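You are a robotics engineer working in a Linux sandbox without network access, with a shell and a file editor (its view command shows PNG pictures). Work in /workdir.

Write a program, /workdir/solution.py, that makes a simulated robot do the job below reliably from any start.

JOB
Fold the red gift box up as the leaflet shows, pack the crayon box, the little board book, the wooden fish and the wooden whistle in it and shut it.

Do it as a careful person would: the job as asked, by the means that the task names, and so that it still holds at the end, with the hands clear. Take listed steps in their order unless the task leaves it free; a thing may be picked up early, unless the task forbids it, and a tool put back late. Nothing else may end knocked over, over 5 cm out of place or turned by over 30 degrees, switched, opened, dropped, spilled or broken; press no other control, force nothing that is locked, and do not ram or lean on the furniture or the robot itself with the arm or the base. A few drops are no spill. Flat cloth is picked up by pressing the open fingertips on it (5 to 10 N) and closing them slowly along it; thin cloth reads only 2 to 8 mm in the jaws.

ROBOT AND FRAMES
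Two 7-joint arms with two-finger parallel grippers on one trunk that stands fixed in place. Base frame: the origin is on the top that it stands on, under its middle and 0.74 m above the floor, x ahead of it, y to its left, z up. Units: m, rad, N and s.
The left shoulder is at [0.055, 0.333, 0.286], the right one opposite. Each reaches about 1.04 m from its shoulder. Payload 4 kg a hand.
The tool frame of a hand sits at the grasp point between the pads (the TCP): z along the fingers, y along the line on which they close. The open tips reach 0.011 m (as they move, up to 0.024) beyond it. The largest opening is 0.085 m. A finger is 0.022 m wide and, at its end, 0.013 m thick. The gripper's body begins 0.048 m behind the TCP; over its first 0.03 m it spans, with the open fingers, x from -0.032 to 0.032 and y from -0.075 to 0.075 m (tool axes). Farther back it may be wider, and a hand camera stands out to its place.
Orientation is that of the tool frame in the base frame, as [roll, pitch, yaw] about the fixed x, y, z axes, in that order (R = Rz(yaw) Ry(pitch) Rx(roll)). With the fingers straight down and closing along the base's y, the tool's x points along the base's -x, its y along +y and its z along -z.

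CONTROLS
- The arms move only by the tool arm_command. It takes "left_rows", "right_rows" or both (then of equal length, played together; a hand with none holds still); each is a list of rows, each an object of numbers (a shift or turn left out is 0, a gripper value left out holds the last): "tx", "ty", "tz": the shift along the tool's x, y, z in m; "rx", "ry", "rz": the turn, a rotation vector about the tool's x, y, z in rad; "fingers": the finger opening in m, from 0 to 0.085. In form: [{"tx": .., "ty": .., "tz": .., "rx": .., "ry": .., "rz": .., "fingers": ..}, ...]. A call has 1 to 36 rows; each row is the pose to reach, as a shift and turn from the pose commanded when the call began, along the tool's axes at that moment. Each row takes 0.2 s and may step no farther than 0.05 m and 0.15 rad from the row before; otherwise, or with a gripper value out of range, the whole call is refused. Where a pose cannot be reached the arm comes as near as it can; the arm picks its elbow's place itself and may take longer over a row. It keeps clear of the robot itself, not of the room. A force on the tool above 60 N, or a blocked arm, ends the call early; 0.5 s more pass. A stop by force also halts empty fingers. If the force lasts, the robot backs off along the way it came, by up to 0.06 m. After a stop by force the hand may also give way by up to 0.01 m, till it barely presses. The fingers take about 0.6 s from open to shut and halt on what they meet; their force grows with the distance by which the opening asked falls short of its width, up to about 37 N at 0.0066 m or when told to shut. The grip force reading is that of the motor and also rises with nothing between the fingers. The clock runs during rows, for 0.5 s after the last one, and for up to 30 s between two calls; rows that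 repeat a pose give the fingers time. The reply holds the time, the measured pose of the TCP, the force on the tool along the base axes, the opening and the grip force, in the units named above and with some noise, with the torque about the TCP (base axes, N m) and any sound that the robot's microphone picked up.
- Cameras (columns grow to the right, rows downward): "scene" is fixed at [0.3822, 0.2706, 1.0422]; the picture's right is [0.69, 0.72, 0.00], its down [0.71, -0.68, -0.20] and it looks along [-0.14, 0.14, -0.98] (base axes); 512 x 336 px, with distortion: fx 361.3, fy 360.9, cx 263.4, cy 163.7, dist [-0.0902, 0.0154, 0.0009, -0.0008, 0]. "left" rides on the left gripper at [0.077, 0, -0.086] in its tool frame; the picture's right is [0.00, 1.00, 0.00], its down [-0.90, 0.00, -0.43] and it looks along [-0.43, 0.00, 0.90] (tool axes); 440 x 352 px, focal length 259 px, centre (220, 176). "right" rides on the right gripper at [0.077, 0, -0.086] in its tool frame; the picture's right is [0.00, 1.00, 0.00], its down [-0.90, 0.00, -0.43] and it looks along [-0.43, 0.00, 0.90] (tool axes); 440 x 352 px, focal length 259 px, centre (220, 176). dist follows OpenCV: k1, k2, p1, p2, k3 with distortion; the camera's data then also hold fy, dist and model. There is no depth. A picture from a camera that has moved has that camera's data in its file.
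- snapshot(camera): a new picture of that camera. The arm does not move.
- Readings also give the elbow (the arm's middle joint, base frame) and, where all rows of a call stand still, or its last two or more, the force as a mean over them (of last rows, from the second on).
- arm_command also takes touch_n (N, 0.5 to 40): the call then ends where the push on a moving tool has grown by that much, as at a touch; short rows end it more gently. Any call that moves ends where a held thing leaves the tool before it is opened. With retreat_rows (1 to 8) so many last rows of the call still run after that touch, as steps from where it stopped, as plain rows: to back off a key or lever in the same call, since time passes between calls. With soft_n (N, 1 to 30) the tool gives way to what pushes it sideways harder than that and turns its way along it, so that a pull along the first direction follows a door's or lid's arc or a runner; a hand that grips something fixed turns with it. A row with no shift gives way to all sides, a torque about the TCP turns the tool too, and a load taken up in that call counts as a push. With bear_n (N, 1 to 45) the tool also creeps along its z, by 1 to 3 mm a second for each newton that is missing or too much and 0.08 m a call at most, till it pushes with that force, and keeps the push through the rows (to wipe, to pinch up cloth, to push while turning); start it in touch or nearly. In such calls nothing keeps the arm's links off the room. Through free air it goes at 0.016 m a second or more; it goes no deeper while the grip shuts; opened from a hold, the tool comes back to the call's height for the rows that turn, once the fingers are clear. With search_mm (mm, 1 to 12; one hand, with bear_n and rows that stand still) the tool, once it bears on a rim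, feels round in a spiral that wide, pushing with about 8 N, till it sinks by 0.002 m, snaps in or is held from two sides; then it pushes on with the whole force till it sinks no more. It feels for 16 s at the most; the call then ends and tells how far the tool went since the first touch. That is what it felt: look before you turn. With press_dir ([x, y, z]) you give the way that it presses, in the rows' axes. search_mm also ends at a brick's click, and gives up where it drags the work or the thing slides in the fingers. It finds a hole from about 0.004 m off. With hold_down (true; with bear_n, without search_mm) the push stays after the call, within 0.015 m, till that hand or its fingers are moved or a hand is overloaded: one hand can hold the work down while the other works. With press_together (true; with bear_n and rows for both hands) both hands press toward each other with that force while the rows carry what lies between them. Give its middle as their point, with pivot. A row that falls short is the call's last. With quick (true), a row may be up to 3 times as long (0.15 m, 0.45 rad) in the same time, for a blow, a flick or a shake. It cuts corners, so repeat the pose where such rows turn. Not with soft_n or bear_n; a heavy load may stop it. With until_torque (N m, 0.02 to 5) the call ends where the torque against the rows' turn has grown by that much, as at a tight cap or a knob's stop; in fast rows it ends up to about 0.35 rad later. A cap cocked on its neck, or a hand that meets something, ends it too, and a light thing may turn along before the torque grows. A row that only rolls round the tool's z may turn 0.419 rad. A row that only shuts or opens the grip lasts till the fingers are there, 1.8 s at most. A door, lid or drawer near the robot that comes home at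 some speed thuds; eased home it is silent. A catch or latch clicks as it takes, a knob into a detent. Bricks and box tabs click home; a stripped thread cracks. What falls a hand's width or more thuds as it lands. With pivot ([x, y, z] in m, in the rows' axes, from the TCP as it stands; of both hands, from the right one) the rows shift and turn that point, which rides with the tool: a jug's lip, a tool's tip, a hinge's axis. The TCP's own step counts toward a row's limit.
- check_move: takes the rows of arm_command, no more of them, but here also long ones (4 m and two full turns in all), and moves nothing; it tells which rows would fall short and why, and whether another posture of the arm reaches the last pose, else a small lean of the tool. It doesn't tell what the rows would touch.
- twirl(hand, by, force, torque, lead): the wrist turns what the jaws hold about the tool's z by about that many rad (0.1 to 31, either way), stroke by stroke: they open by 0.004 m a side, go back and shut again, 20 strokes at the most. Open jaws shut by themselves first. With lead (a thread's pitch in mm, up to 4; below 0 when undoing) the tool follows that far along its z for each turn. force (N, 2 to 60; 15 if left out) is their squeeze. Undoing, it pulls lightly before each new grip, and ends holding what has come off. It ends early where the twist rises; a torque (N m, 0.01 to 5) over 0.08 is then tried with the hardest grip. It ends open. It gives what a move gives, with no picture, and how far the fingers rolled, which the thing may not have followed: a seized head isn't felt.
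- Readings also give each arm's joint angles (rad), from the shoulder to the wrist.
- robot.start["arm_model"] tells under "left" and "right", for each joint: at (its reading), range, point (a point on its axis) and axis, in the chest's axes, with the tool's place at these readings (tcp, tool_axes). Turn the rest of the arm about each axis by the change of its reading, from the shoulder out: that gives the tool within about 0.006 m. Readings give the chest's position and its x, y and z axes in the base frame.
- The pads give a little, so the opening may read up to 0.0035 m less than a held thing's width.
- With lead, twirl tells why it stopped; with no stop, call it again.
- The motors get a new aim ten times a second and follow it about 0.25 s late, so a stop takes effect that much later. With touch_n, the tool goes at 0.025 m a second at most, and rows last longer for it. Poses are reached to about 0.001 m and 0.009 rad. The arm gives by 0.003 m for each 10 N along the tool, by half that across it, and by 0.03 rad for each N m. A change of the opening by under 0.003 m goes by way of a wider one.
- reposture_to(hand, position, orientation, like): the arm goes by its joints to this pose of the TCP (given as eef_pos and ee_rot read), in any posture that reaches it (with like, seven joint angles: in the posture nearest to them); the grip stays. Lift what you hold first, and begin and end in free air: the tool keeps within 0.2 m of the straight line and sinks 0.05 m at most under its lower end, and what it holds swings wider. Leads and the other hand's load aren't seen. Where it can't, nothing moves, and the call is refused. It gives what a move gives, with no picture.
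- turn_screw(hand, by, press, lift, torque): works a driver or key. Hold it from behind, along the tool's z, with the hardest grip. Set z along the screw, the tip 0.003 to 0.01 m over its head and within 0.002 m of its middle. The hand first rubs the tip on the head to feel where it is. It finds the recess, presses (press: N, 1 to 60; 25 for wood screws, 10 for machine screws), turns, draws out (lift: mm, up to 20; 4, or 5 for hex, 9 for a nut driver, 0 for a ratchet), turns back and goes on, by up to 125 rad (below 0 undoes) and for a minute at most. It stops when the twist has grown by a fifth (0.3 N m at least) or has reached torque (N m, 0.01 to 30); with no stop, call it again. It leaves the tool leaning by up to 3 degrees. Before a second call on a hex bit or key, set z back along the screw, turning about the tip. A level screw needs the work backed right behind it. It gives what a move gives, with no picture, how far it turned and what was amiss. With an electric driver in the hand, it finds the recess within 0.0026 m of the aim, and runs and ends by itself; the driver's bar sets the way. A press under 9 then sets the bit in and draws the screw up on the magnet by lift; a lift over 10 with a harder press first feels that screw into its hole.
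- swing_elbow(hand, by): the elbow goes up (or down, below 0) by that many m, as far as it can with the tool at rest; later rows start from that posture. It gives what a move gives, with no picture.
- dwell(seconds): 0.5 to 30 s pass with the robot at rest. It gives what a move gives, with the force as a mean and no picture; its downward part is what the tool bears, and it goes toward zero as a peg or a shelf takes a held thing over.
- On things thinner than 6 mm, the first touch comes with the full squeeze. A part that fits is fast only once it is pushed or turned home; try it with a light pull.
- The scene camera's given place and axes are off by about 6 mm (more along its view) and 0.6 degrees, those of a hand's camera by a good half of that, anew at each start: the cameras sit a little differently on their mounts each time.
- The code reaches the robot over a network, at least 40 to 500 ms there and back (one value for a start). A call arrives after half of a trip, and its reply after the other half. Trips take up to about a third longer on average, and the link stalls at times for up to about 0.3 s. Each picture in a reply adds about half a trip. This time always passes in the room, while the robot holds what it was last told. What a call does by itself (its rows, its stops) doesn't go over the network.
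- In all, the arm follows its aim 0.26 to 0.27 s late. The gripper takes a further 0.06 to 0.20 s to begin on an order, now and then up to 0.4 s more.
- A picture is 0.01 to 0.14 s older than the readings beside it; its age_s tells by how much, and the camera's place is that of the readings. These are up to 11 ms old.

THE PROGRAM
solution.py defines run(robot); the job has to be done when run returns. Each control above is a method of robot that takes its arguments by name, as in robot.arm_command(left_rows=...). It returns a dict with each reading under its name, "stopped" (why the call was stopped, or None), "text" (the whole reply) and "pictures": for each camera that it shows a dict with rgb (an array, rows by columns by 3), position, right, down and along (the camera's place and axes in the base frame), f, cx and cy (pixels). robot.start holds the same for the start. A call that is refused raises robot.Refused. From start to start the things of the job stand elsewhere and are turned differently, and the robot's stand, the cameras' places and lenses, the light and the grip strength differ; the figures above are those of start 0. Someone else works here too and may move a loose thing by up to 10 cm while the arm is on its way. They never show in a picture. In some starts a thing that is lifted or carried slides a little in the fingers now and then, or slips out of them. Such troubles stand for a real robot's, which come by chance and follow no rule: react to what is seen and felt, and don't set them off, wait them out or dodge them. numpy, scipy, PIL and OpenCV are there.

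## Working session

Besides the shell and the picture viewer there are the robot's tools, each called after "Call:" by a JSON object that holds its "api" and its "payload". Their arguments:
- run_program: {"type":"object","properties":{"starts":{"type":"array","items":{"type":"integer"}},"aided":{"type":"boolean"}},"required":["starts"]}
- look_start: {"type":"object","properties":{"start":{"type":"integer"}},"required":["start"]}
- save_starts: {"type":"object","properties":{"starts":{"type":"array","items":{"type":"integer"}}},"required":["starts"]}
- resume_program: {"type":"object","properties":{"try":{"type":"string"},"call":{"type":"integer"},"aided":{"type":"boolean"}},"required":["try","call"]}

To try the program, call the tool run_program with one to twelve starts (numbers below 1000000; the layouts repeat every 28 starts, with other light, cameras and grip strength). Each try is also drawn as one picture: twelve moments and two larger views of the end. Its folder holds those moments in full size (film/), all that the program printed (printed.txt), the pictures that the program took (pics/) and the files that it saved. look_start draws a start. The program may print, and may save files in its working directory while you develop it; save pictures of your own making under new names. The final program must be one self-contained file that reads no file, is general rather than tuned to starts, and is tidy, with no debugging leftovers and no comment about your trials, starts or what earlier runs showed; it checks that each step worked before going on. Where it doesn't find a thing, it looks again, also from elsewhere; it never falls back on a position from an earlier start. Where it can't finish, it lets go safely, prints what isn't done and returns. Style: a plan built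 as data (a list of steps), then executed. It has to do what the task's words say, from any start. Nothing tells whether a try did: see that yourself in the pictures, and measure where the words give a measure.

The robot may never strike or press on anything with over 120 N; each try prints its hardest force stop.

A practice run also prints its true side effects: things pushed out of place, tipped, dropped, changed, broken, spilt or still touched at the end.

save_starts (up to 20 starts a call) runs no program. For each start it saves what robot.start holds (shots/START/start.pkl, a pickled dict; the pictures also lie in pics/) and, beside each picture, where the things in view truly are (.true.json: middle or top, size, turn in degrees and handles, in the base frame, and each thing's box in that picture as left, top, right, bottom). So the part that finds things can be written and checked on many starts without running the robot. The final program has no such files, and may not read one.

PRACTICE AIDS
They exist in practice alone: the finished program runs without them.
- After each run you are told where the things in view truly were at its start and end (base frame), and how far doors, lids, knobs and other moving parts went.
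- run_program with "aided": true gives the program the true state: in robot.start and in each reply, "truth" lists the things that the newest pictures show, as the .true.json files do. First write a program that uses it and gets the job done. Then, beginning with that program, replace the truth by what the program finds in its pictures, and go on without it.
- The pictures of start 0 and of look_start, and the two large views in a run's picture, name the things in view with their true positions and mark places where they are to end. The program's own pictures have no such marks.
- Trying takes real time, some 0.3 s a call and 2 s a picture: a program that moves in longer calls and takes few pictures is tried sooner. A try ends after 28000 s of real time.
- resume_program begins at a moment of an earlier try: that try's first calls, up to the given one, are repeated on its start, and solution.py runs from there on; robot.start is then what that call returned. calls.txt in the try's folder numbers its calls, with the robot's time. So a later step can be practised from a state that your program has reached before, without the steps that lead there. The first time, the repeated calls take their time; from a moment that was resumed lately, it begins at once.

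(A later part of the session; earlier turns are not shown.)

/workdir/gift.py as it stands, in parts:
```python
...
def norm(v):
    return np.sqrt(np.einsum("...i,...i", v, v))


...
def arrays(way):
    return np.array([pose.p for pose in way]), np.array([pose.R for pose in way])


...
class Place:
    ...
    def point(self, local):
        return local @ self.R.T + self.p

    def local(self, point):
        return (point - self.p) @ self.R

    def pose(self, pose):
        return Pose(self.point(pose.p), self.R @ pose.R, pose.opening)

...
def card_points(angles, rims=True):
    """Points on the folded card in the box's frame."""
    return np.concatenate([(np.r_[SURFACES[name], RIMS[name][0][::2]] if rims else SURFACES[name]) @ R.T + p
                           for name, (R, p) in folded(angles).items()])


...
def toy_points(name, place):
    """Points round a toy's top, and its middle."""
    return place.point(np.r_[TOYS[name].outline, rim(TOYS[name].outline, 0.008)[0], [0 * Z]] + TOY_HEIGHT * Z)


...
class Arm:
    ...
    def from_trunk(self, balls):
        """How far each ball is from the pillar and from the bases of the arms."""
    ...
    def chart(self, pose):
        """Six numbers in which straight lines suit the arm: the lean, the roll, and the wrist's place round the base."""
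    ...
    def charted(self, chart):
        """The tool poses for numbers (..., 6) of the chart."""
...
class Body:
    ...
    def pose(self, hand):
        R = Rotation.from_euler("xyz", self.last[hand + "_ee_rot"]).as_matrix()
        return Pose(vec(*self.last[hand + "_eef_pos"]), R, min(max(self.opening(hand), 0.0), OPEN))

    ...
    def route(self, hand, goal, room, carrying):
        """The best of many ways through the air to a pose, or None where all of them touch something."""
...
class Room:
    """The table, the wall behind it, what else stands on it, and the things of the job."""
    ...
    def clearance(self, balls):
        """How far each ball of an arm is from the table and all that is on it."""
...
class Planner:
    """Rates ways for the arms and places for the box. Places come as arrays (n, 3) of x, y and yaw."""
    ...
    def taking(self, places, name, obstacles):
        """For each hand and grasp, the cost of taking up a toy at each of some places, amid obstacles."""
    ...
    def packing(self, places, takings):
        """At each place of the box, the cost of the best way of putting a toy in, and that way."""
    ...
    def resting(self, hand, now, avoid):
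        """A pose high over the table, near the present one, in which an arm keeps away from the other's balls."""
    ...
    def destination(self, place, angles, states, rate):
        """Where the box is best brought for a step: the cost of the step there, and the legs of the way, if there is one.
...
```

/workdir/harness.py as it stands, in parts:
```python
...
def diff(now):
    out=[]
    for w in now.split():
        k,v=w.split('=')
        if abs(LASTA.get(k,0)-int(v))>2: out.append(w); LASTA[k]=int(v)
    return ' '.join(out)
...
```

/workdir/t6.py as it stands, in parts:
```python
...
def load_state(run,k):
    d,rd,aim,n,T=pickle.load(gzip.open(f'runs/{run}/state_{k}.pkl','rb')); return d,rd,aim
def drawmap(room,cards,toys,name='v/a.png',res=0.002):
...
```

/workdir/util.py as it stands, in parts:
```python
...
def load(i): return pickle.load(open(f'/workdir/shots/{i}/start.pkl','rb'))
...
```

```bash
cd /workdir && cat parts/1_geometry.py parts/2_card.py; cat harness.py; cat t6.py; cat sm lg
```

```text
"""Fold the red gift box, pack the four toys in it and shut it.

The box is described in its own frame: u to its right, v toward its lid, z up from the table.
Lengths are in metres and angles in degrees unless a name or a comment says otherwise.
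"""
from collections import namedtuple

import cv2
import numpy as np
from scipy import ndimage
from scipy.sparse import csr_matrix
from scipy.sparse.csgraph import dijkstra
from scipy.spatial import cKDTree
from scipy.spatial.transform import Rotation

# ------------------------------------------------------------------------------------------------ geometry
X, Y, Z = np.eye(3)
HANDS = ("left", "right")
OPEN = 0.085
Pose = namedtuple("Pose", "p R opening")


class Failed(Exception):
    """Something could not be done."""


def vec(*numbers):
    return np.array(numbers, float)


def norm(v):
    return np.sqrt(np.einsum("...i,...i", v, v))


def unit(v):
    return v / np.maximum(norm(v), 1e-12)[..., None]


def cos(degrees):
    return np.cos(np.radians(degrees))


def sin(degrees):
    return np.sin(np.radians(degrees))


def wrap(degrees):
    return (degrees + 180.0) % 360.0 - 180.0


def heading(degrees):
    return vec(cos(degrees), sin(degrees), 0)


def matrix(vectors):
    """The rotations of rotation vectors (..., 3) in rad."""
    vectors = np.array(vectors, float)
    return Rotation.from_rotvec(vectors.reshape(-1, 3)).as_matrix().reshape(*vectors.shape, 3)


def rotvec(R):
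    return Rotation.from_matrix(R).as_rotvec()


def turn(axis, degrees):
    return matrix(np.radians(degrees)[..., None] * axis)


def other(hand):
    return HANDS[1 - HANDS.index(hand)]


def tool(camera_side, toward=X, lean=0.0):
    """Tool axes: the fingers down, the camera on the given side, the wrist then leaned toward a direction."""
    return turn(unit(np.cross(Z, toward)), lean) @ np.stack([camera_side, np.cross(-Z, camera_side), -Z], 1)


def reach(opening):
    """How far the fingertips stand out beyond the TCP."""
    return np.sqrt(0.057 ** 2 - (opening / 2 - 0.0058) ** 2) - 0.0328


def tips(point, R, opening=0.0, edge=0):
    """The pose with the middle of the fingertips, or their edge on the tool's +x or -x side, at a point."""
    return Pose(point - R @ vec(0.011 * edge, 0, reach(opening)), R, opening)


def finger_ends(pose, back=0.0):
    """The corners (4, 3) of the fingers' backs at their tips, or so far behind them."""
    return pose.p + np.array([(x, y * (pose.opening / 2 + 0.006), reach(pose.opening) - back) for x in (-0.011, 0.011) for y in (-1, 1)]) @ pose.R.T


def shifted(pose, by):
    return pose._replace(p=pose.p + by)


def raised(pose, by=0.08):
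    return shifted(pose, by * Z)


def drawn_back(pose, by):
    return shifted(pose, -by * pose.R[:, 2])


def opened(pose, opening):
    return pose._replace(opening=opening)


def spun(way):
    """The same way with the camera on the other side."""
    return [pose._replace(R=pose.R * vec(-1, -1, 1)) for pose in way]


def arrays(way):
    return np.array([pose.p for pose in way]), np.array([pose.R for pose in way])


def densify(way, step=0.045, angle=0.135):
    """The poses along a way after its first, no farther apart than a step and an angle (rad)."""
    poses = []
    for a, b in zip(way, way[1:]):
        twist = rotvec(a.R.T @ b.R)
        count = max(1, int(np.ceil(max(norm(b.p - a.p) / step, norm(twist) / angle))))
        poses += [Pose(a.p + (b.p - a.p) * t, a.R @ matrix(twist * t), b.opening) for t in np.arange(1, count + 1) / count]
    return poses


def thinned(way, step, angle):
    """A way without the poses that lie within a step and an angle (rad) of the one before."""
    kept = way[:1]
    for pose in way[1:-1]:
        if norm(pose.p - kept[-1].p) > step or norm(rotvec(kept[-1].R.T @ pose.R)) > angle:
            kept.append(pose)
    return kept + way[1:][-1:]


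class Place:
    """A frame on the table: a thing's middle and its turn."""

    def __init__(self, x, y, yaw):
        self.numbers = vec(x, y, wrap(yaw))
        self.p, self.R = vec(x, y, 0), turn(Z, yaw)

    def point(self, local):
        return local @ self.R.T + self.p

    def local(self, point):
        return (point - self.p) @ self.R

    def pose(self, pose):
        return Pose(self.point(pose.p), self.R @ pose.R, pose.opening)

    def way(self, poses):
        return [self.pose(pose) for pose in poses]


def at_places(places, points):
    """Points (n, 3) of a thing's frame in the base frame, for each of its places (m, 3)."""
    return points @ np.swapaxes(turn(Z, places[:, 2]), 1, 2) + (places * vec(1, 1, 0))[:, None]


def way_at_places(places, way):
    P, R = arrays(way)
    return at_places(places, P), turn(Z, places[:, 2])[:, None] @ R


# ------------------------------------------------------------------------------------------------ the things
THICK = 0.003
SIDES = (1, -1)
Panel = namedtuple("Panel", "parent hinge axis outline")


def card_panels():
    """The flat card in mm: for each panel its parent, a point on its crease, the way it runs from there, its outline."""
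    def mirrored(half):
        return half + [(-u, v) for u, v in half[::-1]]

    panels = {
        "base": (None, (0, 0), Y, mirrored([(98.2, -59), (98.2, 59)])),
        "front": ("base", (0, -59), -Y, mirrored([(0.1, -107), (7, -109), (13, -117.4), (95, -117.4), (95, -59)])),
        "back": ("base", (0, 59), Y, mirrored([(95, 59), (95, 118)])),
        "lid": ("back", (0, 118), Y, mirrored([(87, 118), (87, 232)])),
        "tuck": ("lid", (0, 232), Y, mirrored([(82, 232), (82, 268), (74.5, 280), (63, 285.3)]))}
    ear = [(95, 62), (149.5, 62), (149.5, 99.5), (126, 113.5), (95, 115)]
    for s in SIDES:
        for name, parent, outline in (
                ("front ear", "front", [(u, -v) for u, v in ear]),
                ("back ear", "back", ear),
                ("wing", "lid", [(87, 121), (104, 128), (121, 144.5), (136.7, 171), (136.7, 208.5), (87, 226)]),
                ("outer", "base", [(98.2, -59.5), (157.2, -59.5), (157.2, 59.5), (98.2, 59.5)]),
                ("top", ("outer", s), [(157.2, -55), (164.2, -55), (164.2, 55), (157.2, 55)]),
                ("inner", ("top", s), [(164.2, -55), (221.3, -53), (221.3, 53), (164.2, 55)])):
            panels[name, s] = parent, (s * outline[0][0], 0), s * X, [(s * u, v) for u, v in outline]
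    return {name: Panel(parent, vec(*hinge, 1.5) / 1000, np.cross(run, Z), np.pad(outline, ((0, 0), (0, 1))) / 1000)
            for name, (parent, hinge, run, outline) in panels.items()}


def rim(outline, spacing):
    """Points along a flat outline, and the outward normal at each."""
    points, normals = [], []
    ahead = np.roll(outline, -1, 0)
    sense = np.sign(np.cross(outline, ahead)[:, 2].sum())
    for a, b in zip(outline, ahead):
        count = int(np.ceil(norm(b - a) / spacing))
        points += [a + (b - a) * (k + 0.5) / count for k in range(count)]
        normals += [sense * np.cross(unit(b - a), Z)] * count
    return np.array(points), np.array(normals)


def surface(outline, spacing):
    """Points spread evenly over a flat outline."""
    low, high = outline.min(0), outline.max(0)
    counts = np.ceil((high - low)[:2] / spacing).astype(int)
    cells = np.indices(counts).reshape(2, -1).T
    points = low[:2] + (cells + 0.5) / counts * (high - low)[:2]
    inside = [cv2.pointPolygonTest(np.float32(outline[:, :2]), tuple(point), False) >= 0 for point in points]
    return np.pad(points[inside], ((0, 0), (0, 1)))


CARD = card_panels()
CREASES = [name for name in CARD if name != "base"]
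RIMS = {name: rim(panel.outline, 0.007) for name, panel in CARD.items()}
SURFACES = {name: surface(panel.outline, 0.02) for name, panel in CARD.items()}


def folded(angles):
    """Each panel's turn and shift in the box's frame, with the creases bent by these angles."""
    bends = matrix([CARD[name].axis * np.radians(angles.get(name, 0.0)) for name in CREASES])
    frames = {"base": (np.eye(3), np.zeros(3))}
    for name, bend in zip(CREASES, bends):
        R, p = frames[CARD[name].parent]
        frames[name] = R @ bend, R @ (CARD[name].hinge - bend @ CARD[name].hinge) + p
    return frames


def card_points(angles, rims=True):
    """Points on the folded card in the box's frame."""
    return np.concatenate([(np.r_[SURFACES[name], RIMS[name][0][::2]] if rims else SURFACES[name]) @ R.T + p
                           for name, (R, p) in folded(angles).items()])


TOY_HEIGHT = 0.017
Toy = namedtuple("Toy", "hues outline width")


def toy(hues, half):
    """A toy by its range of hues and half of its outline in mm: x along it, y across it, 0 where it is gripped."""
    outline = np.pad(half + [(x, -y) for x, y in half[::-1]], ((0, 0), (0, 1))) / 1000
    return Toy(hues, outline, 2 * outline[:, 1].max())


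TOYS = {"crayon box": toy((38, 62), [(-39, 23), (39, 23)]),
        "board book": toy((190, 240), [(-27, 27), (27, 27)]),
        "wooden fish": toy((13, 35), [(-39, 14), (-24, 6), (-12, 15), (2, 18), (15, 15), (27, 4)]),
        "wooden whistle": toy((95, 170), [(-41, 10), (41, 10)])}


def toy_points(name, place):
    """Points round a toy's top, and its middle."""
    return place.point(np.r_[TOYS[name].outline, rim(TOYS[name].outline, 0.008)[0], [0 * Z]] + TOY_HEIGHT * Z)


"""dev wrapper: logs to log.txt in the run folder, saves state_<step>.pkl for resuming"""
import sys,time,pickle,traceback,builtins
sys.path.insert(0,'/workdir')
import gift as G
from gift import *
np.set_printoptions(precision=4,suppress=True,linewidth=220)
NAMES={'crayon box':'crayon box','board book':'little board book','wooden fish':'wooden fish','wooden whistle':'wooden whistle'}
LOG=None; SPY=None
def log(*a):
    LOG.write(f'[{SPY.n}] '+' '.join(str(x) for x in a)+'\n'); LOG.flush()
def short(k): return ''.join(w[0] for w in k.split()) if isinstance(k,str) else ('r' if k[1]>0 else 'l')+''.join(w[0] for w in k[0].split())
def angs(A,m=2.5): return ' '.join(f'{short(k)}={v:.0f}' for k,v in A.items() if abs(v)>=m)
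class Spy:
    def __init__(s,robot,n=0):
        s.r=robot; s.start=robot.start; s.Refused=robot.Refused; s.n=n; s.T={}; s.note(robot.start); s.npic=0
    def note(s,r):
        for t in (r.get('truth') or []): s.T[t['name'].replace('red gift box ','')]=t
    def __getattr__(s,name):
        def f(**k):
            r=getattr(s.r,name)(**k); s.n+=1; s.note(r)
            if name=='snapshot': s.npic+=1
            if name in ('arm_command','dwell') and JOB and JOB[0].eyes.place is not None: trace(s,r,k)
            if r.get('stopped') and 'touch_n' not in k: log('   STOP',r['stopped'][:110])
            for l in r['text'].split('\n'):
                if 'short' in l: log('   SHORT',l[:220])
                if 'heard' in l: log('   SOUND',l[:100])
            return r
        return f
    def place(s,near=None):
        if 'red gift box' not in s.T: return None
        b=s.T['red gift box']; y=b['yaw']
        if near is not None and abs(wrap(y-near.numbers[2]))>90: y+=180
        return Place(*b['centre'][:2],y)
    def now(s): return ' '.join(''.join(w[0] for w in n.split())+'=%d'%round(t['now']) for n,t in s.T.items() if 'now' in t and abs(t['now'])>2.5)
    def err(s,P):
        T=s.place(P)
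        return '' if T is None else 'err(u,v,yaw) %.1f %.1f %.1f'%(*(1000*T.local(P.p)[:2]),wrap(P.numbers[2]-T.numbers[2]))
JOB=[];TR=None;LASTT={}
def trace(s,r,k):
    P=JOB[0].eyes.place; h='left' if 'left_rows' in k else 'right' if 'right_rows' in k else LASTT.get('h','left'); LASTT['h']=h
    R=Rotation.from_euler('xyz',r[h+'_ee_rot']).as_matrix(); o=max(r[h+'_opening'],0); tip=P.local(vec(*r[h+'_eef_pos'])+R[:,2]*reach(min(o,.085)))
    ch=[]
    for w in [''.join(x[0] for x in n.split())+'=%d'%round(t['now']) for n,t in s.T.items() if 'now' in t]:
        a,v=w.split('=')
        if abs(LASTT.get(a,0)-int(v))>1: ch.append(w); LASTT[a]=int(v)
    F=lambda h: ' '.join('%d'%round(x) for x in vec(*r[h+'_contact_force'])@P.R)
    TR.write('[%d] %s %s o%.1f F(%s) Fo(%s) %s %s%s\n'%(s.n,h[0],' '.join('%.0f'%(1000*x) for x in tip),1000*o,F(h),F(other(h)),' '.join(ch),s.err(P)[12:],' STOP' if r.get('stopped') else '')); TR.flush()
def after(cls,name,say):
    f=getattr(cls,name)
    def g(self,*a,**k):
        t=time.process_time()
        try: r=f(self,*a,**k)
        except Failed:
            if name=='check_box': log('  FAILED check_box',say(self,None,*a))
            raise
        m=say(self,r,*a)
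        if m is not None: log(' ',name,m,'(%.0fs)'%(time.process_time()-t) if time.process_time()-t>5 else '')
        return r
    setattr(cls,name,g)
def toyerr(name,P):
    t=SPY.T.get(NAMES[name])
    if P is None: return f'{name} none'
    return f'{name} {P.numbers}'+('' if t is None else ' err %.1f %.1f yaw %.0f'%(*(1000*P.local(vec(*t['centre']))[:2]),wrap(2*(P.numbers[2]-t['yaw']))/2))
LASTA={}
def diff(now):
    out=[]
    for w in now.split():
        k,v=w.split('=')
        if abs(LASTA.get(k,0)-int(v))>2: out.append(w); LASTA[k]=int(v)
    return ' '.join(out)
TN={'front':'front wall','back':'back wall','lid':'lid','tuck':'tuck flap','front ear':'front ear','back ear':'back ear','wing':'lid wing','outer':'outer wall','top':'wall top','inner':'inner wall'}
def TRUE(k):
    n=TN[k] if isinstance(k,str) else ('right ' if k[1]>0 else 'left ')+TN[k[0]]
    return SPY.T.get(n,{}).get('now',0)
def hook():
    G.print=lambda *a: (log('PRINT',*a),builtins.print(*a))
    after(Eyes,'look',lambda e,r,*a: f'{np.round(e.place.numbers,3)} {SPY.err(e.place)} | {angs({k:v for k,v in r.items() if abs(v-TRUE(k))>6},0)} | T {diff(SPY.now())}')
    after(Eyes,'survey',lambda e,r: f'{e.place.numbers} {SPY.err(e.place)} sides {[(round(float(np.degrees(np.arctan2(o[1],o[0])))),round(float(d),3)) for o,d in e.room.sides]}')
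    after(Eyes,'spot_toy',lambda e,r,p,name,*a: toyerr(name,r)+' scores %s'%np.round(SCORES[-2:],2))
    after(Eyes,'check_box',lambda e,r,h: f'q={FITS[-1][2]:.2f} d={np.round(1000*e.place.local(FITS[-1][0].p)[:2],1)} {wrap(FITS[-1][0].numbers[2]-e.place.numbers[2]):.1f} {SPY.err(e.place)}')
    def dev(b,h): return norm(b.arm[h].posture(*b.pose(h)[:2])[1]-b.last[h+'_elbow'])
    cl=Body.call
    def call(b,name,**k):
        d0={h:dev(b,h) for h in HANDS}; r=cl(b,name,**k)
        for h in HANDS:
            if abs(dev(b,h)-d0[h])>0.03 and ELBOW: log('     elbow',name[:5],h[0],'%.2f->%.2f'%(d0[h],dev(b,h)),'J3 %.2f J6 %.2f J7 %.2f'%tuple(b.last[h+'_joint angles'][i] for i in (2,5,6)))
        return r
    Body.call=call
    after(Body,'wait',lambda b,r,s: f'{s} '+diff(SPY.now()) if s>2 else None)
    after(Planner,'destination',lambda p,r,*a: '%.2f '%r[0]+' ; '.join(f'{h} {len(pl)} -> {pl[-1].numbers}' for h,_,pl in r[1] or []))
    after(Planner,'setting_aside',lambda p,r,n,*a: f'{n} {r[0]:.2f} {r[1].hand} {r[1].way[1].p}')
    ss=G.slot_shifts
    def slot_shifts(*a):
        r=ss(*a); log('  slot_shifts',[np.round(1000*x).tolist() for x in r]); return r
    G.slot_shifts=slot_shifts
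    after(Job,'put_down',lambda j,r,*a: None if r else 'MET SOMETHING')
    after(Planner,'drawing',lambda p,r,*a: f'{r[0]:.2f} {r[1]} lean {np.degrees(np.arccos(-r[2][1].R[2,2])):.0f} by {r[3]}')
    after(Eyes,'toy_in_box',lambda e,r,n: f'{n} {e.packed[n].numbers if r else None} score {SCORES[-1]:.2f} true '+(str(SPY.place(e.place).local(vec(*SPY.T[NAMES[n]]["centre"]))) if NAMES[n] in SPY.T else ''))
    after(Job,'holds',lambda j,r,h,n: f'{r} {j.body.opening(h):.4f}')
    after(Job,'nip',lambda j,r,h: f'{h} {j.body.opening(h):.4f}')
    def chosen(j,r,states,rate):
        here=j.eyes.place.numbers[None]
        return f'{here[0]} {r[0]} cost {rate(here)[0][0]:.2f} lying {j.planner.lying(here,states)[0]:.2f}'
    after(Job,'bring_box',chosen)
    st,mm,fc=G.search_toy,G.mismatch,G.fit_card
    def search_toy(*a,**k):
        r=st(*a,**k); SCORES.append(r[1]); return r
    def mismatch(*a):
        r=mm(*a); MIS.append(int(r)); return r
    def fit(p,pl,A,*a,**k):
        r=fc(p,pl,A,*a,**k); FITS.append(r)
        if len(p)>1: log('      fit q=%.2f mis=%d'%(r[2],mm(p,*r[:2])),angs({k:v for k,v in r[1].items() if abs(v-A.get(k,0))>4}))
        return r
    G.search_toy,G.mismatch,G.fit_card=search_toy,mismatch,fit
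ELBOW=False;FITS=[];SCORES=[];MIS=[]
KEEP=('packed','lens','place','angles','toys','overview','ours')
def save(job,name):
    e=job.eyes; d={k:getattr(e,k) for k in KEEP}; ov=d.pop('overview'); import os,gzip
    if not os.path.exists('overview.gz'): pickle.dump(ov[-2:],gzip.open('overview.gz','wb',1))
    pickle.dump((d,e.room.__dict__,job.body.aim,SPY.n,SPY.T),gzip.open(name,'wb',1))
def restore(job,path):
    import gzip,os; d,room,aim,n,T=pickle.load(gzip.open(path,'rb')); d['overview']=pickle.load(gzip.open(os.path.dirname(path)+'/overview.gz','rb')); job.eyes.__dict__.update(d); job.room.__dict__.update(room); job.body.aim={h:opened(job.body.pose(h),aim[h].opening) for h in HANDS}; SPY.n=n; SPY.T={**T,**SPY.T}
def begin(robot,state=None):
    global LOG,SPY,TR
    TR=open('trace.txt','w')
    LOG=open('log.txt','w'); SPY=Spy(robot); hook()
    if state and 'arm_model' not in robot.start:
        SPY.start=dict(pickle.load(open('/workdir/shots/0/start.pkl','rb')),**robot.start)
    job=Job(SPY); JOB.append(job)
    if state: restore(job,'/workdir/runs/'+state)
    return job,SPY
def steps(job,first=0,last=99):
    for k,step in list(enumerate(G.PLAN))[first:last+1]:
        t=time.process_time(); log('STEP',k,step.name)
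        try: ok=G.carry_out(job,step)
        except Exception: log(traceback.format_exc()); raise
        log('END',k,ok,'cpu %.0f'%(time.process_time()-t),'pics',SPY.npic,'t %.0f'%job.body.last['time_s'])
        if not ok: print('FAILED at',k,step.name); return False
        save(job,f'state_{k}.pkl')
    return True
def verbose(job,names=None):
    b=job.body; f=b.play
    def play(hand,poses,**o):
        r=f(hand,poses,**o); P=job.eyes.place; p=b.pose(hand); tip=P.local(p.p+p.R[:,2]*reach(p.opening))
        now=' '.join(w for w in SPY.now().split() if names is None or w.split('=')[0] in names)
        t=SPY.T.get('red gift box')
        log('    ',hand[0],'tip',np.round(1000*tip,1),'o %.1f'%(1000*b.opening(hand)),'F',np.round(b.force(hand)@P.R,0),'Fo',np.round(b.force(other(hand))@P.R,0),now,SPY.err(P),t and t['tilt']); return r
    b.play=play
def verbose_in(job,step_idx,names):
    """log the moves of the working hand during one step's perform"""
    f=job.perform
    def perform(*a):
        old=job.body.play; verbose(job,names)
        try: return f(*a)
        finally: job.body.play=old
    job.perform=perform
def fine(job):
    """one call per waypoint"""
    b=job.body; m=b.move
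    def move(hand,way,step=0.045,carrying=False):
        if len(way)<14 and step<0.02:
            for p in way: m(hand,[p],step,carrying)
        else: m(hand,way,step,carrying)
    b.move=move
from offline import *
import gzip,sys
def load_state(run,k):
    d,rd,aim,n,T=pickle.load(gzip.open(f'runs/{run}/state_{k}.pkl','rb')); return d,rd,aim
def drawmap(room,cards,toys,name='v/a.png',res=0.002):
    pts=grid((-0.45,-0.95),(0.85,0.75),res); im=np.full(pts.shape[:2]+(3,),255,np.uint8)
    im[room.inside(pts)<0]=(190,150,110); im[room.from_others(pts)<0.005]=(120,120,120)
    px=lambda p:(int((p[1]+0.95)/res),int((p[0]+0.45)/res))
    for p in room.posts: cv2.circle(im,px(p),int(.05/res),(0,0,0),-1)
    for c,col in zip(cards,[(255,0,0),(255,150,0),(200,0,200),(0,160,160)]*9):
        for p in c: cv2.circle(im,px(p),1,col,-1)
    for t in toys:
        for p in t: cv2.circle(im,px(p),2,(0,150,0),-1)
    cv2.imwrite(name,im[::-1,::-1,::-1])
if __name__=='__main__':
    d,rd,aim=load_state('062_start6',1); s=load(6); arm={h:Arm(s,h) for h in HANDS}; room=Room(rd['posts']); room.__dict__.update(rd); pl=Planner(arm,room)
    A=d['angles']; P=d['place']; st=PLAN[2]; cards=[P.point(card_points(A))]
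    room.put(cards[0],[])
    c,legs=pl.destination(P,A,states(A,st),lambda Q: pl.folding(Q,st.methods)); print(c,[(l[0],l[2][-1].numbers) for l in legs])
    cards+=[l[2][-1].point(card_points(A)) for l in legs]
    drawmap(room,cards,[toy_points(*t) for t in d['toys'].items()])
#!/usr/bin/env python
"""sm [n]: summary of newest n runs"""
import sys,glob,re
n=int(sys.argv[1]) if len(sys.argv)>1 else 1
for r in sorted(glob.glob('/workdir/runs/*'))[-n:]:
    try: L=open(r+'/log.txt').read().split('\n')
    except: print(r,'no log'); continue
    ends=[re.match(r'\[(\d+)\] END (\d+) (\w+)',l) for l in L]; ends=[e for e in ends if e]
    last=[l for l in L if ' END ' in l][-1:] or ['']
    print('==',r.split('/')[-1],' '.join(f'{e[2]}@{e[1]}'+('' if e[3]=='True' else 'FAIL') for e in ends),'|',last[0].split('pics')[-1], 'cpu',sum(int(re.search(r'cpu (\d+)',l)[1]) for l in L if ' END ' in l))
    for l in L:
        if re.search('PRINT|STOP|SHORT|FAILED|Error|SOUND.*(thud|crack)',l) and 'left the tool' not in l: print('  ',re.sub(' +',' ',l)[:200])
#!/bin/bash
# lg [n] : log of newest run(s)
d=$(ls -d /workdir/runs/* | tail -${1:-1})
for r in $d; do echo "== $r"; sed -e 's/err(u,v,yaw)/e/' -e 's/  */ /g' $r/log.txt | grep -v -E "${2:-zzzz}" | cut -c1-${W:-170}; done
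```

```bash
cd /workdir && sed -e 's/err(u,v,yaw)/e/' -e 's/  */ /g' runs/063_start54/log.txt | grep -v " fit q" | cut -c1-190 | tail -60; cat offline.py; ls runs/063_start54
```

```text
[390] look [ 0.418 -0.257 -26.43 ] e 0.4 -0.4 -0.4 | | T 
[390] bring_box [ 0.4182 -0.2565 -26.4304] left cost 1.80 lying 0.00 (25s)
[392] check_box q=0.96 d=[-0.7 0.6] -0.7 e 0.4 -0.4 -0.4 
[395] nip right 0.0029 
[406] wait 3 low=6 
[432] look [ 0.421 -0.259 -26.664] e 0.2 -1.0 -0.7 | | T lfe=87 
[432] PRINT Could not roll the left wall over its ears and lock it: the card did not lock
[437] look [ 0.421 -0.259 -26.521] e 0.2 -0.8 -0.5 | | T 
[437] destination 1.80 (21s)
[437] bring_box [ 0.4208 -0.2588 -26.5207] left cost 1.80 lying 0.00 (21s)
[439] check_box q=0.93 d=[-0.7 0.9] -0.8 e 0.2 -0.8 -0.5 
[442] nip right 0.0026 
[451] STOP stopped in row 13 (left hand): the held thing left the tool; the commanded pose is now the measured one
[454] wait 3 lfe=90 low=90 lwt=71 lbe=90 liw=109 
[456] SOUND heard: click, click
[471] look [ 0.421 -0.259 -26.698] e -0.0 -0.4 -0.7 | | T lwt=81 liw=98 
[471] END 6 True cpu 59 pics 69 t 1359
[471] STEP 7 pack the crayon box
[475] spot_toy crayon box [0.2709 0.68 0. ] err -0.9 1.0 yaw 0 scores [0.79 0.74] 
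[475] destination 0.01 right 2 -> [ 0.3958 -0.2594 -36.6977] (9s)
[478] check_box q=0.97 d=[0.1 2.5] -0.1 e -0.0 -0.4 -0.7 
[481] nip right 0.0027 
[491] look [ 0.395 -0.26 -36.672] e -0.0 -0.7 -0.7 | | T 
[491] bring_box [ 0.3945 -0.2595 -36.6716] left cost 0.01 lying 0.00 (11s)
[495] spot_toy crayon box [0.2699 0.68 0. ] err 0.1 1.0 yaw 0 scores [0.78 0.75] 
[498] holds True 0.0457 
[501] STOP stopped in row 19 (left hand): the held thing left the tool; the commanded pose is now the measured one
[501] SOUND heard: thud
[501] holds False 0.0000 
[501] PRINT Could not pack the crayon box: the left hand was stopped: stopped in row 19 (left hand): the held thing left the tool; the commanded pose is now the measured one
[507] look [ 0.395 -0.259 -36.612] e 0.2 -0.4 -0.6 | | T 
[516] toy_in_box crayon box None score 0.00 true [-0.3544 0.6103 0.009 ] (15s)
[519] spot_toy crayon box none scores [0.24 0.22] 
[521] spot_toy crayon box none scores [-0. -0.] 
[524] spot_toy crayon box none scores [0.39 0.37] 
[527] spot_toy crayon box [ 0.4685 0.4407 144. ] err 2.6 -1.0 yaw 1 scores [0.6 0.68] 
[527] destination 0.37 (9s)
[527] bring_box [ 0.3949 -0.2595 -36.6122] left cost 0.37 lying 0.00 (9s)
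[530] spot_toy crayon box [ 0.4685 0.4417 144. ] err 2.0 -0.2 yaw 1 scores [0.72 0.71] 
[533] holds True 0.0459 
[540] check_box q=0.78 d=[-2. 0.7] 0.1 e 0.2 -0.4 -0.6 
[540] slot_shifts [[0.0, 0.0, 0.0]]
[541] holds True 0.0459 
[550] look [ 0.389 -0.256 -37.361] e 0.1 -0.7 -0.4 | | T 
[555] toy_in_box crayon box [-0.0511 0.0076 91.3614] score 0.79 true [-0.0498 0.0063 0.012 ] 
[555] END 7 True cpu 54 pics 88 t 1594
[555] STEP 8 pack the board book
[558] spot_toy board book [ 0.5086 0.651 60. ] err -0.7 -0.8 yaw 0 scores [0.81 0.82] 
[558] destination 0.00 left 3 -> [ 0.3386 -0.2307 -37.3614] (8s)
[560] PRINT Could not pack the board book: no free way for the left hand
[561] spot_toy board book [ 0.5087 0.6509 60. ] err -0.6 -0.7 yaw 0 scores [0.81 0.83] 
[561] destination 0.00 left 3 -> [ 0.3386 -0.2307 -37.3614] (8s)
[561] PRINT Could not pack the board book: no free way for the left hand
[562] spot_toy board book [ 0.5087 0.6509 60. ] err -0.6 -0.7 yaw 0 scores [0.81 0.83] 
[562] destination 0.00 left 3 -> [ 0.3386 -0.2307 -37.3614] (8s)
[562] PRINT Could not pack the board book: no free way for the left hand
[563] spot_toy board book [ 0.5087 0.6509 60. ] err -0.6 -0.7 yaw 0 scores [0.81 0.83] 
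[563] destination 0.00 left 3 -> [ 0.3386 -0.2307 -37.3614] (8s)
[563] PRINT Could not pack the board book: no free way for the left hand
[563] END 8 False cpu 41 pics 92 t 1618
from gift import *
from util import *
import time
np.set_printoptions(precision=3,suppress=True,linewidth=200)
NAMES={'crayon box':'crayon box','board book':'little board book','wooden fish':'wooden fish','wooden whistle':'wooden whistle'}
def true_place(T):
    b=T['red gift box']; P=Place(*b['centre'][:2],b['yaw'])
    for n,w in T.items():
        sg=1 if 'front' in n else -1 if ('back' in n or 'lid' in n or 'tuck' in n or 'wing' in n) else 0
        if sg and n.startswith('red gift box '): return Place(*b['centre'][:2],b['yaw']+180) if sg*P.local(vec(*w['centre']))[1]>0 else P
    return P
def world(i):
    s=load(i); T=truth(i); arm={h:Arm(s,h) for h in HANDS}
    posts=np.array([[0.01,0,0]]+[a.shoulder*(1,1,0) for a in arm.values()])
    d=dict(s['pictures']['scene']); K=np.array([[d['f'],0,d['cx']],[0,d['fy'],d['cy']],[0,0,1]]); d['rgb']=cv2.undistort(d['rgb'],K,np.array(d['dist']))
    P=[Picture(x,np.zeros(7),[],[]) for x in (d,s['pictures']['left'],s['pictures']['right'])]
    room=Room(posts); room.outline_table(P); room.apart+=1
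    if 'gift box leaflet' in T:
        t=T['gift box leaflet']; l=Place(*t['centre'][:2],t['yaw']).local(room.points)
        room.apart=norm(np.maximum(np.abs(l[...,:2])-np.array(t['size'][:2])/2,0))
    toys={n:Place(*T[m]['centre'][:2],T[m]['yaw']) for n,m in NAMES.items() if m in T}
    place=true_place(T); room.put(place.point(card_points({})),[toy_points(n,p) for n,p in toys.items()])
    return s,arm,room,place,toys
def states(angles,step): return [{**angles,**{k:angles.get(k,0)+(v-angles.get(k,0))*t for k,v in step.furthest.items()}} for t in (0,.1,.3,.6,1)]
if __name__=='__main__':
  for i in range(28):
    s,arm,room,place,toys=world(i); pl=Planner(arm,room); t=time.time()
    c,ch=pl.folding(place.numbers[None],PLAN[1].methods); ly=pl.lying(place.numbers[None],states({},PLAN[1]))
    m=[m for m in PLAN[1].methods if any(h is ch[0].hold for h in m.holds)][0]; k=[h is ch[0].hold for h in m.holds].index(True); v=[x is ch[0].strokes[0] for x in m.strokes[0]].index(True)
    print(i,place.numbers,'inside %.2f'%room.inside(place.p),'cost',c,ly,ch[0].worker,'u %.3f'%ch[0].strokes[0][0].way[0].p[0],'az',k//6*30,'cam',k//3%2,'lean',k%3*15,'stroke',v,'%.1fs'%(time.time()-t))
calls.txt
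film
film.png
log.txt
overview.gz
pics
printed.txt
solution.py
state_0.pkl
state_1.pkl
state_2.pkl
state_3.pkl
state_4.pkl
state_5.pkl
state_6.pkl
state_7.pkl
trace.txt
```

```bash
cd /workdir && sed -n 553,566p runs/063_start54/calls.txt | cut -c1-200; tail -8 runs/063_start54/trace.txt; ls runs/063_start54/pics | tail -6; cat runs/063_start54/pics/$(ls runs/063_start54/pics | grep json | grep -v true| tail -1) | head -c 700
cat > t8.py <<'E'
from t6 import *
d,rd,aim=load_state('063_start54',7); s=load(26); arm={h:Arm(s,h) for h in HANDS}; room=Room(rd['posts']); room.__dict__.update(rd); pl=Planner(arm,room)
for h in HANDS: print(h,aim[h].p,np.degrees(arm[h].chart(aim[h])), arm[h].shoulder)
print(d['place'].numbers,{k:v.numbers for k,v in d['toys'].items()},room.sides)
drawmap(room,[d['place'].point(card_points(d['angles']))],[toy_points(*t) for t in d['toys'].items()])
E
python t8.py
```

```text
553 1593.2 s arm_command
554 1594.3 s swing_elbow
555 1594.5 s snapshot
556 1600.3 s arm_command
557 1601.2 s arm_command
558 1601.3 s snapshot
559 1611.7 s swing_elbow
560 1617.5 s arm_command
561 1618.3 s snapshot
562 1628.3 s snapshot
563 1638.7 s snapshot
[545] l -123 -15 279 o52.1 F(0 0 0) Fo(-1 -1 0)   7.4 -0.0 0.4
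[549] r 71 9 299 o33.9 F(0 1 0) Fo(0 0 0)   7.4 -0.0 0.4
[551] l -321 389 317 o52.1 F(0 0 0) Fo(1 1 1)   0.1 -0.7 -0.4
[552] l -322 387 320 o52.1 F(1 0 0) Fo(-1 0 0)   0.1 -0.7 -0.4
[553] r -3 17 306 o33.9 F(0 0 1) Fo(-1 0 1)   0.1 -0.7 -0.4
[556] l -469 789 311 o52.1 F(-1 1 0) Fo(1 0 0)   0.1 -0.7 -0.4
[557] l -474 791 308 o52.1 F(0 0 1) Fo(0 0 1)   0.1 -0.7 -0.4
[560] r 172 -99 316 o33.9 F(0 0 1) Fo(0 0 0)   0.1 -0.7 -0.4
616_left.json
616_left.png
617_left.json
617_left.png
618_left.json
618_left.png
{"position": [0.5387, 0.6339, 0.4281], "right": [-0.4977, -0.8673, -0.0038], "down": [-0.843, 0.4827, 0.2372], "along": [-0.2039, 0.1213, -0.9715], "f": 259.1, "cx": 220.0, "cy": 176.0, "age_s": 0.015}left [0.367 0.247 0.341] [  0.024  -0.229   0.215  18.177 -15.111  19.515] [0.06  0.33  0.286]
right [ 0.399 -0.235  0.328] [  -7.322    9.476 -142.197   22.944   21.988   18.804] [ 0.06  -0.33   0.286]
[  0.389  -0.256 -37.361] {'board book': array([ 0.509,  0.65 , 60.   ]), 'wooden fish': array([  0.388,   0.711, 120.   ]), 'wooden whistle': array([0.452, 0.561, 0.   ])} [(array([ 1., -0.,  0.]), np.float64(0.6300000000000004)), (array([-1.,  0.,  0.]), np.float64(0.06999999999999948)), (array([-0., -1.,  0.]), np.float64(0.3899999999999991))]
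```

View /workdir/v/a.png

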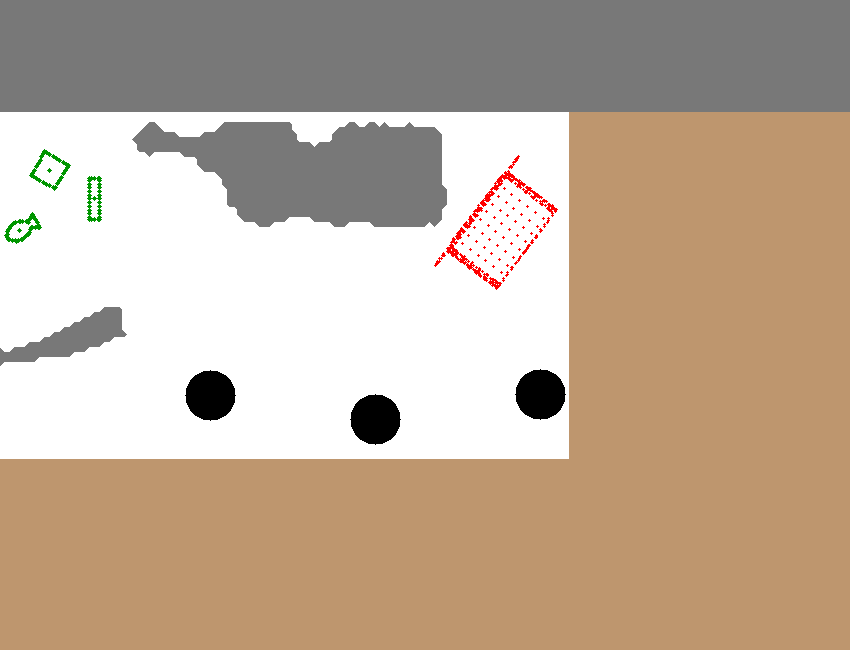

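```bash
cd /workdir && cat > t8.py <<'E'
from t6 import *
import json
d,rd,aim=load_state('063_start54',7); s=load(26); arm={h:Arm(s,h) for h in HANDS}; room=Room(rd['posts']); room.__dict__.update(rd); pl=Planner(arm,room)
j=json.load(open('runs/063_start54/pics/618_left.json'))
right,down,along=(vec(*j[k]) for k in ('right','down','along'))
Rl=np.stack([[0,1,0],[-.9,0,-.43],[-.43,0,.9]],1); Rl=Rl/norm(Rl.T); R=np.stack([right,down,along],1)@np.linalg.inv(Rl); R=Rotation.from_matrix(R).as_matrix()
L=Pose(vec(*j['position'])-R@CAMERA,R,.05)
class B(Body):
    def __init__(s,arm,aim): s.arm=arm; s.aim=aim; s.dice=np.random.default_rng(0)
    def balls(s,h): return s.arm[h].along(*arrays([s.aim[h]]))[1][0]
P=d['place']; A=d['angles']
book=d['toys']['board book']
obst=cKDTree(np.concatenate([P.point(card_points(A))]+[toy_points(*t) for t in d['toys'].items() if t[0]!='board book']))
tk=pl.taking(book.numbers[None],'board book',obst)
c,legs=pl.destination(P,A,[A],lambda Q: pl.packing(Q,tk)); print(c,[(l[0],[p.numbers for p in l[2]]) for l in legs])
hand,hold,places=legs[0]
way=P.way(hold.way)+[q.pose(hold.way[1]) for q in places]
balls=arm['left'].along(*arrays(way+[L]))[1]
Rr=pl.resting('right',aim['right'],balls); print('rest',Rr.p,P.local(Rr.p))
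b=B(arm,{'left':L,'right':Rr})
goal=way[0]
print('charts',arm['left'].chart(L),arm['left'].chart(goal))
for p in (L,goal):
    sl,bl=arm['left'].along(*arrays([p])); print(sl,gap(bl[0],b.balls('right')).min(),arm['left'].from_trunk(bl[0]).min(),room.clearance(bl[0]).min())
for k in range(4): print(b.route('left',goal,room,False) is not None)
E
python t8.py
```

```text
0.0 [('left', [array([  0.389,  -0.256, -37.361]), array([  0.364,  -0.231, -37.361]), array([  0.339,  -0.231, -37.361])])]
rest [ 0.466 -0.439  0.34 ] [ 0.172 -0.099  0.34 ]
charts [-0.197 -0.06  -1.294  0.521  0.772  0.328] [ 0.    -0.     0.51   0.666 -1.162  0.168]
[0.597] 0.5913433532054156 0.2875414242542572 0.06781236739224553
[0.387] 0.08742770616986487 0.10959771885196976 0.04822190573012287
False
False
True
False
```

```bash
cd /workdir && cat >> t8.py <<'E'
a=arm['left']; e=np.array([a.chart(L),a.chart(goal)])
for top in (0.33,0.38,0.45):
  for rad in (None,0.35):
    v=e.copy(); v[:,5]=top
    if rad: v[:,3]=rad
    c=np.r_[e[:1],v,e[1:]]; t=np.linspace(0,1,12,endpoint=False)[:,None]
    lines=np.r_[(c[:-1,None]+np.diff(c,axis=0)[:,None]*t).reshape(-1,6),c[-1:]]
    Pp,RR=a.charted(lines); sl,bl=a.along(Pp,RR)
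    print(top,rad,'slack',sl.min().round(3),sl.argmin(),'gap',gap(bl,b.balls('right')).min().round(3),'trunk',a.from_trunk(bl).min().round(3),'room',room.clearance(bl).min().round(3),np.unravel_index(room.clearance(bl).argmin(),bl.shape[:2]))
E
python t8.py | tail -6
```

```text
0.33 None slack -0.3 23 gap 0.009 trunk 0.109 room -0.108 (np.int64(17), np.int64(12))
0.33 0.35 slack 0.387 36 gap 0.087 trunk 0.108 room 0.028 (np.int64(33), np.int64(2))
0.38 None slack -0.3 20 gap 0.004 trunk 0.109 room -0.108 (np.int64(17), np.int64(12))
0.38 0.35 slack 0.387 36 gap 0.087 trunk 0.108 room 0.032 (np.int64(34), np.int64(2))
0.45 None slack -0.3 16 gap 0.004 trunk 0.109 room -0.108 (np.int64(17), np.int64(12))
0.45 0.35 slack 0.296 24 gap 0.087 trunk 0.108 room 0.034 (np.int64(34), np.int64(2))
```

```bash
cd /workdir; for r in runs/06[0-3]_start*; do [ -f $r/trace.txt ] && echo $r $(grep -o -E "[rl]lw=[0-9]+" $r/trace.txt | tr '\n' ' ' ); done | cut -c1-260; grep -n -A26 "STEP 11" runs/063_start42/log.txt | grep -E "wait|STEP|nip" ; awk -F'[][]' '{print}' runs/063_start42/trace.txt | grep -B3 -A3 -E "[rl]lw=1[5-7]" | cut -c1-120
```

```text
runs/062_start0 rlw=3 rlw=1 llw=3 llw=1
runs/062_start14 rlw=2 llw=4 llw=2
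runs/062_start24 rlw=2 llw=4 llw=2 rlw=0 rlw=100 rlw=70 rlw=50 rlw=172 rlw=103 llw=0 llw=100 llw=70 llw=50 llw=165 llw=99
runs/062_start26 rlw=2
runs/062_start5 llw=4 llw=2 rlw=100 rlw=70 rlw=50 rlw=169 rlw=166 rlw=97 llw=0 llw=100 llw=70 llw=50 llw=164 llw=98
runs/062_start6 llw=5 llw=2
runs/063_start29 rlw=100 rlw=70 rlw=51 rlw=157 rlw=159 rlw=95 llw=99 llw=70 llw=51 llw=158 llw=94
runs/063_start34 rlw=2
runs/063_start35 rlw=2 rlw=0 rlw=100 rlw=71 rlw=51 rlw=162 rlw=97 llw=99 llw=70 llw=51 llw=161 llw=96
runs/063_start40 rlw=2 rlw=0 rlw=101 rlw=70 rlw=51 rlw=164 rlw=98 llw=100 llw=70 llw=50 llw=159 llw=95
runs/063_start42 rlw=2 rlw=0 rlw=99 rlw=70 rlw=50 rlw=171 rlw=103 llw=100 llw=70 llw=50 llw=162 llw=95 rlw=108 rlw=104 rlw=102
runs/063_start48 rlw=2 rlw=0 rlw=100 rlw=70 rlw=50 rlw=164 rlw=98 llw=99 llw=70 llw=50 llw=158 llw=94 rlw=96
runs/063_start54 rlw=2
runs/063_start55 rlw=2 rlw=0 rlw=98 rlw=69 rlw=49 rlw=163 rlw=98 llw=101 llw=70 llw=50 llw=161 llw=94 rlw=96
188:[473] STEP 11 fold the lid's right wing
191-[480]   nip right 0.0029 
196-[494]   nip right 0.0026 
197-[498]   nip left 0.0027 
198-[505]   wait 8 rlw=172 
204-[515] STEP 12 fold the lid's left wing
207-[521]   nip right 0.0029 
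212-[536]   nip left 0.0029 
213-[540]   nip right 0.0027 
[501] l 98 30 137 o40.0 F(1 0 -1) Fo(-1 -2 6) rlw=50  -0.4 2.1 -0.0
[502] l 103 18 188 o40.0 F(0 0 1) Fo(-2 -1 7)   -0.4 2.1 -0.0
[503] l 164 67 140 o44.8 F(0 0 -1) Fo(-2 0 7)   -0.4 2.1 -0.0
[504] l 71 59 105 o6.4 F(2 2 0) Fo(-2 -1 5) rlw=171  3.1 0.0 -1.0
[505] l 71 59 105 o6.4 F(2 1 0) Fo(-4 -1 8)   2.2 0.5 -1.0
[506] l 145 38 151 o75.5 F(0 0 0) Fo(0 0 4) bw=91 rlw=103  -0.0 0.7 -0.0
[507] r -25 -60 33 o2.6 F(1 0 1) Fo(-1 0 0)   -0.0 0.7 -0.0
--
[543] r -98 31 138 o40.0 F(-1 -1 1) Fo(1 0 -1) llw=50  -1.1 -0.0 0.5
[544] r -102 17 184 o40.0 F(-1 0 0) Fo(-1 0 -1)   -1.1 -0.0 0.5
[545] r -165 68 143 o44.8 F(0 0 0) Fo(1 0 0)   -1.1 -0.0 0.5
[546] r -71 58 104 o9.3 F(-1 -1 0) Fo(1 1 0) llw=162  -2.5 0.3 1.5 STOP
[547] r -71 59 104 o9.6 F(0 -2 0) Fo(0 1 0)   -2.5 0.3 0.5
[548] r -71 59 104 o9.6 F(0 -1 0) Fo(1 1 0)   -2.5 0.3 0.5
[549] r -144 39 153 o74.6 F(0 -1 -1) Fo(0 1 -1) llw=95  -2.5 0.3 0.5
```

```bash
cd /workdir && grep -h -E "[rl]lw=1[5-7]" runs/06[23]_start*/trace.txt | cut -c1-100; grep -B8 -A3 -h "lid=8\|l=8[0-9]" runs/063_start42/trace.txt | tail -40 | cut -c1-110
```

```text
[464] l 71 60 105 o6.1 F(3 2 0) Fo(-4 0 6) riw=98 rlw=172  1.1 -0.5 -0.9
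[509] r -73 59 104 o8.1 F(-3 0 -1) Fo(3 0 0) llw=165  -2.9 -1.4 1.5
[462] l 71 59 104 o7.2 F(1 -1 -2) Fo(-2 0 6) rlw=169  1.6 -0.2 -1.1
[463] l 70 60 105 o9.4 F(1 -1 0) Fo(-2 1 4) rlw=166 l=-2  1.6 -0.2 -1.1
[502] r -70 58 104 o9.2 F(-1 -2 0) Fo(3 0 3) llw=164  -2.0 -0.8 0.7
[508] l 72 59 103 o10.3 F(2 1 0) Fo(-3 -2 4) rlw=157  3.9 -0.8 -1.0
[509] l 72 59 103 o9.5 F(2 0 0) Fo(-1 -1 5) rlw=159  3.9 -0.8 -1.0
[557] r -72 58 104 o9.6 F(-4 1 0) Fo(3 0 6) llw=158  -5.3 1.1 0.7
[490] l 70 59 104 o9.9 F(4 0 -1) Fo(-3 0 6) riw=98 rlw=162  1.7 -1.8 -0.7
[533] r -70 58 104 o9.4 F(-4 0 0) Fo(3 -2 4) llw=161  -4.7 -0.8 0.9
[650] l 71 58 103 o8.6 F(1 0 -1) Fo(-2 0 3) l=0 rlw=164  1.1 0.4 -1.1 STOP
[691] r -72 58 102 o9.4 F(-3 0 -2) Fo(5 0 6) llw=159  -4.5 0.6 0.9
[504] l 71 59 105 o6.4 F(2 2 0) Fo(-2 -1 5) rlw=171  3.1 0.0 -1.0
[546] r -71 58 104 o9.3 F(-1 -1 0) Fo(1 1 0) llw=162  -2.5 0.3 1.5 STOP
[504] l 72 58 105 o9.1 F(2 1 0) Fo(-3 0 1) l=0 rlw=164  0.5 1.1 -1.0
[550] r -72 59 103 o10.1 F(0 -1 0) Fo(3 -1 6) llw=158  -3.3 -2.1 0.7
[574] l 72 59 105 o8.4 F(3 2 0) Fo(-4 -1 4) rlw=163  4.3 0.0 -1.1
[616] r -71 58 105 o10.3 F(-1 -1 0) Fo(1 0 0) llw=161  -1.7 -1.7 0.8 STOP
[622] l 70 6 299 o36.0 F(0 0 0) Fo(1 0 -1)   -0.3 0.7 -0.7
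[625] l 2 66 235 o36.0 F(0 0 -1) Fo(0 1 0)   -0.0 1.0 -0.3
[626] l -1 6 144 o36.9 F(0 1 1) Fo(0 0 0) bw=91 l=20 tf=113  -0.0 1.0 -0.3
[627] r -1 130 57 o60.1 F(1 -1 0) Fo(0 0 3)   -0.0 1.0 -0.3
[629] r 1 69 40 o60.1 F(0 0 0) Fo(0 0 3)   -0.0 1.0 -0.3
[630] l -0 -27 75 o52.2 F(-1 0 2) Fo(0 -1 -1) l=68 tf=110  -0.0 1.0 -0.3
[631] l 1 -33 78 o62.8 F(0 1 2) Fo(0 0 0) l=70 tf=103  -0.4 2.0 -0.3
[632] l 2 -40 80 o75.2 F(-1 1 3) Fo(0 0 0)   -1.6 2.6 -0.3
[633] l 2 -37 66 o78.1 F(-3 6 15) Fo(1 -1 0) l=81 tf=98  -1.6 2.6 -0.3
[634] l 2 -38 65 o77.7 F(-2 5 14) Fo(-1 -1 0) rlw=108  -1.6 2.6 -0.3
[635] l 0 -42 68 o75.4 F(0 0 2) Fo(-1 0 0) l=83 tf=96 rlw=104  -1.0 3.9 -0.3
[636] l 1 -44 138 o75.1 F(0 0 0) Fo(-1 0 0) rlw=102  -1.0 3.9 -0.3
[637] r 1 130 58 o60.1 F(-2 0 0) Fo(-1 0 0)   -1.0 3.9 -0.3
[639] l -125 -10 285 o75.1 F(0 0 0) Fo(0 0 0)   -1.0 3.9 -0.3
--
[643] l 71 5 304 o75.1 F(0 0 0) Fo(0 0 -1)   -1.0 3.9 -0.3
[645] l -125 -10 287 o75.1 F(0 0 0) Fo(1 0 0)   -0.1 0.6 -0.5
[647] l 72 6 305 o75.1 F(0 0 0) Fo(0 -1 0)   -0.1 0.6 -0.5
[649] l -1 66 236 o36.6 F(0 1 -1) Fo(1 0 0)   0.3 0.6 -0.5
[650] l 1 6 143 o36.6 F(0 0 1) Fo(0 1 0)   0.3 0.6 -0.5
[651] r 3 127 58 o60.1 F(1 1 0) Fo(0 0 0)   0.3 0.6 -0.5
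[652] r 0 130 58 o60.1 F(-1 0 0) Fo(0 0 0)   0.3 0.6 -0.5
[653] r -0 70 36 o60.1 F(0 0 0) Fo(0 0 0)   0.3 0.6 -0.5
[654] l -0 -27 72 o49.8 F(-1 0 1) Fo(0 1 1) l=89 tf=91  0.3 0.6 -0.5
[655] l 1 -33 78 o61.8 F(0 0 1) Fo(0 0 1)   0.3 0.6 -0.5
[656] l 0 -40 80 o75.2 F(1 0 -1) Fo(-1 0 0)   0.3 0.6 -0.5
[657] l -1 -43 59 o75.7 F(1 0 3) Fo(-1 -1 0) l=91 tf=89  0.3 0.6 -0.5
```

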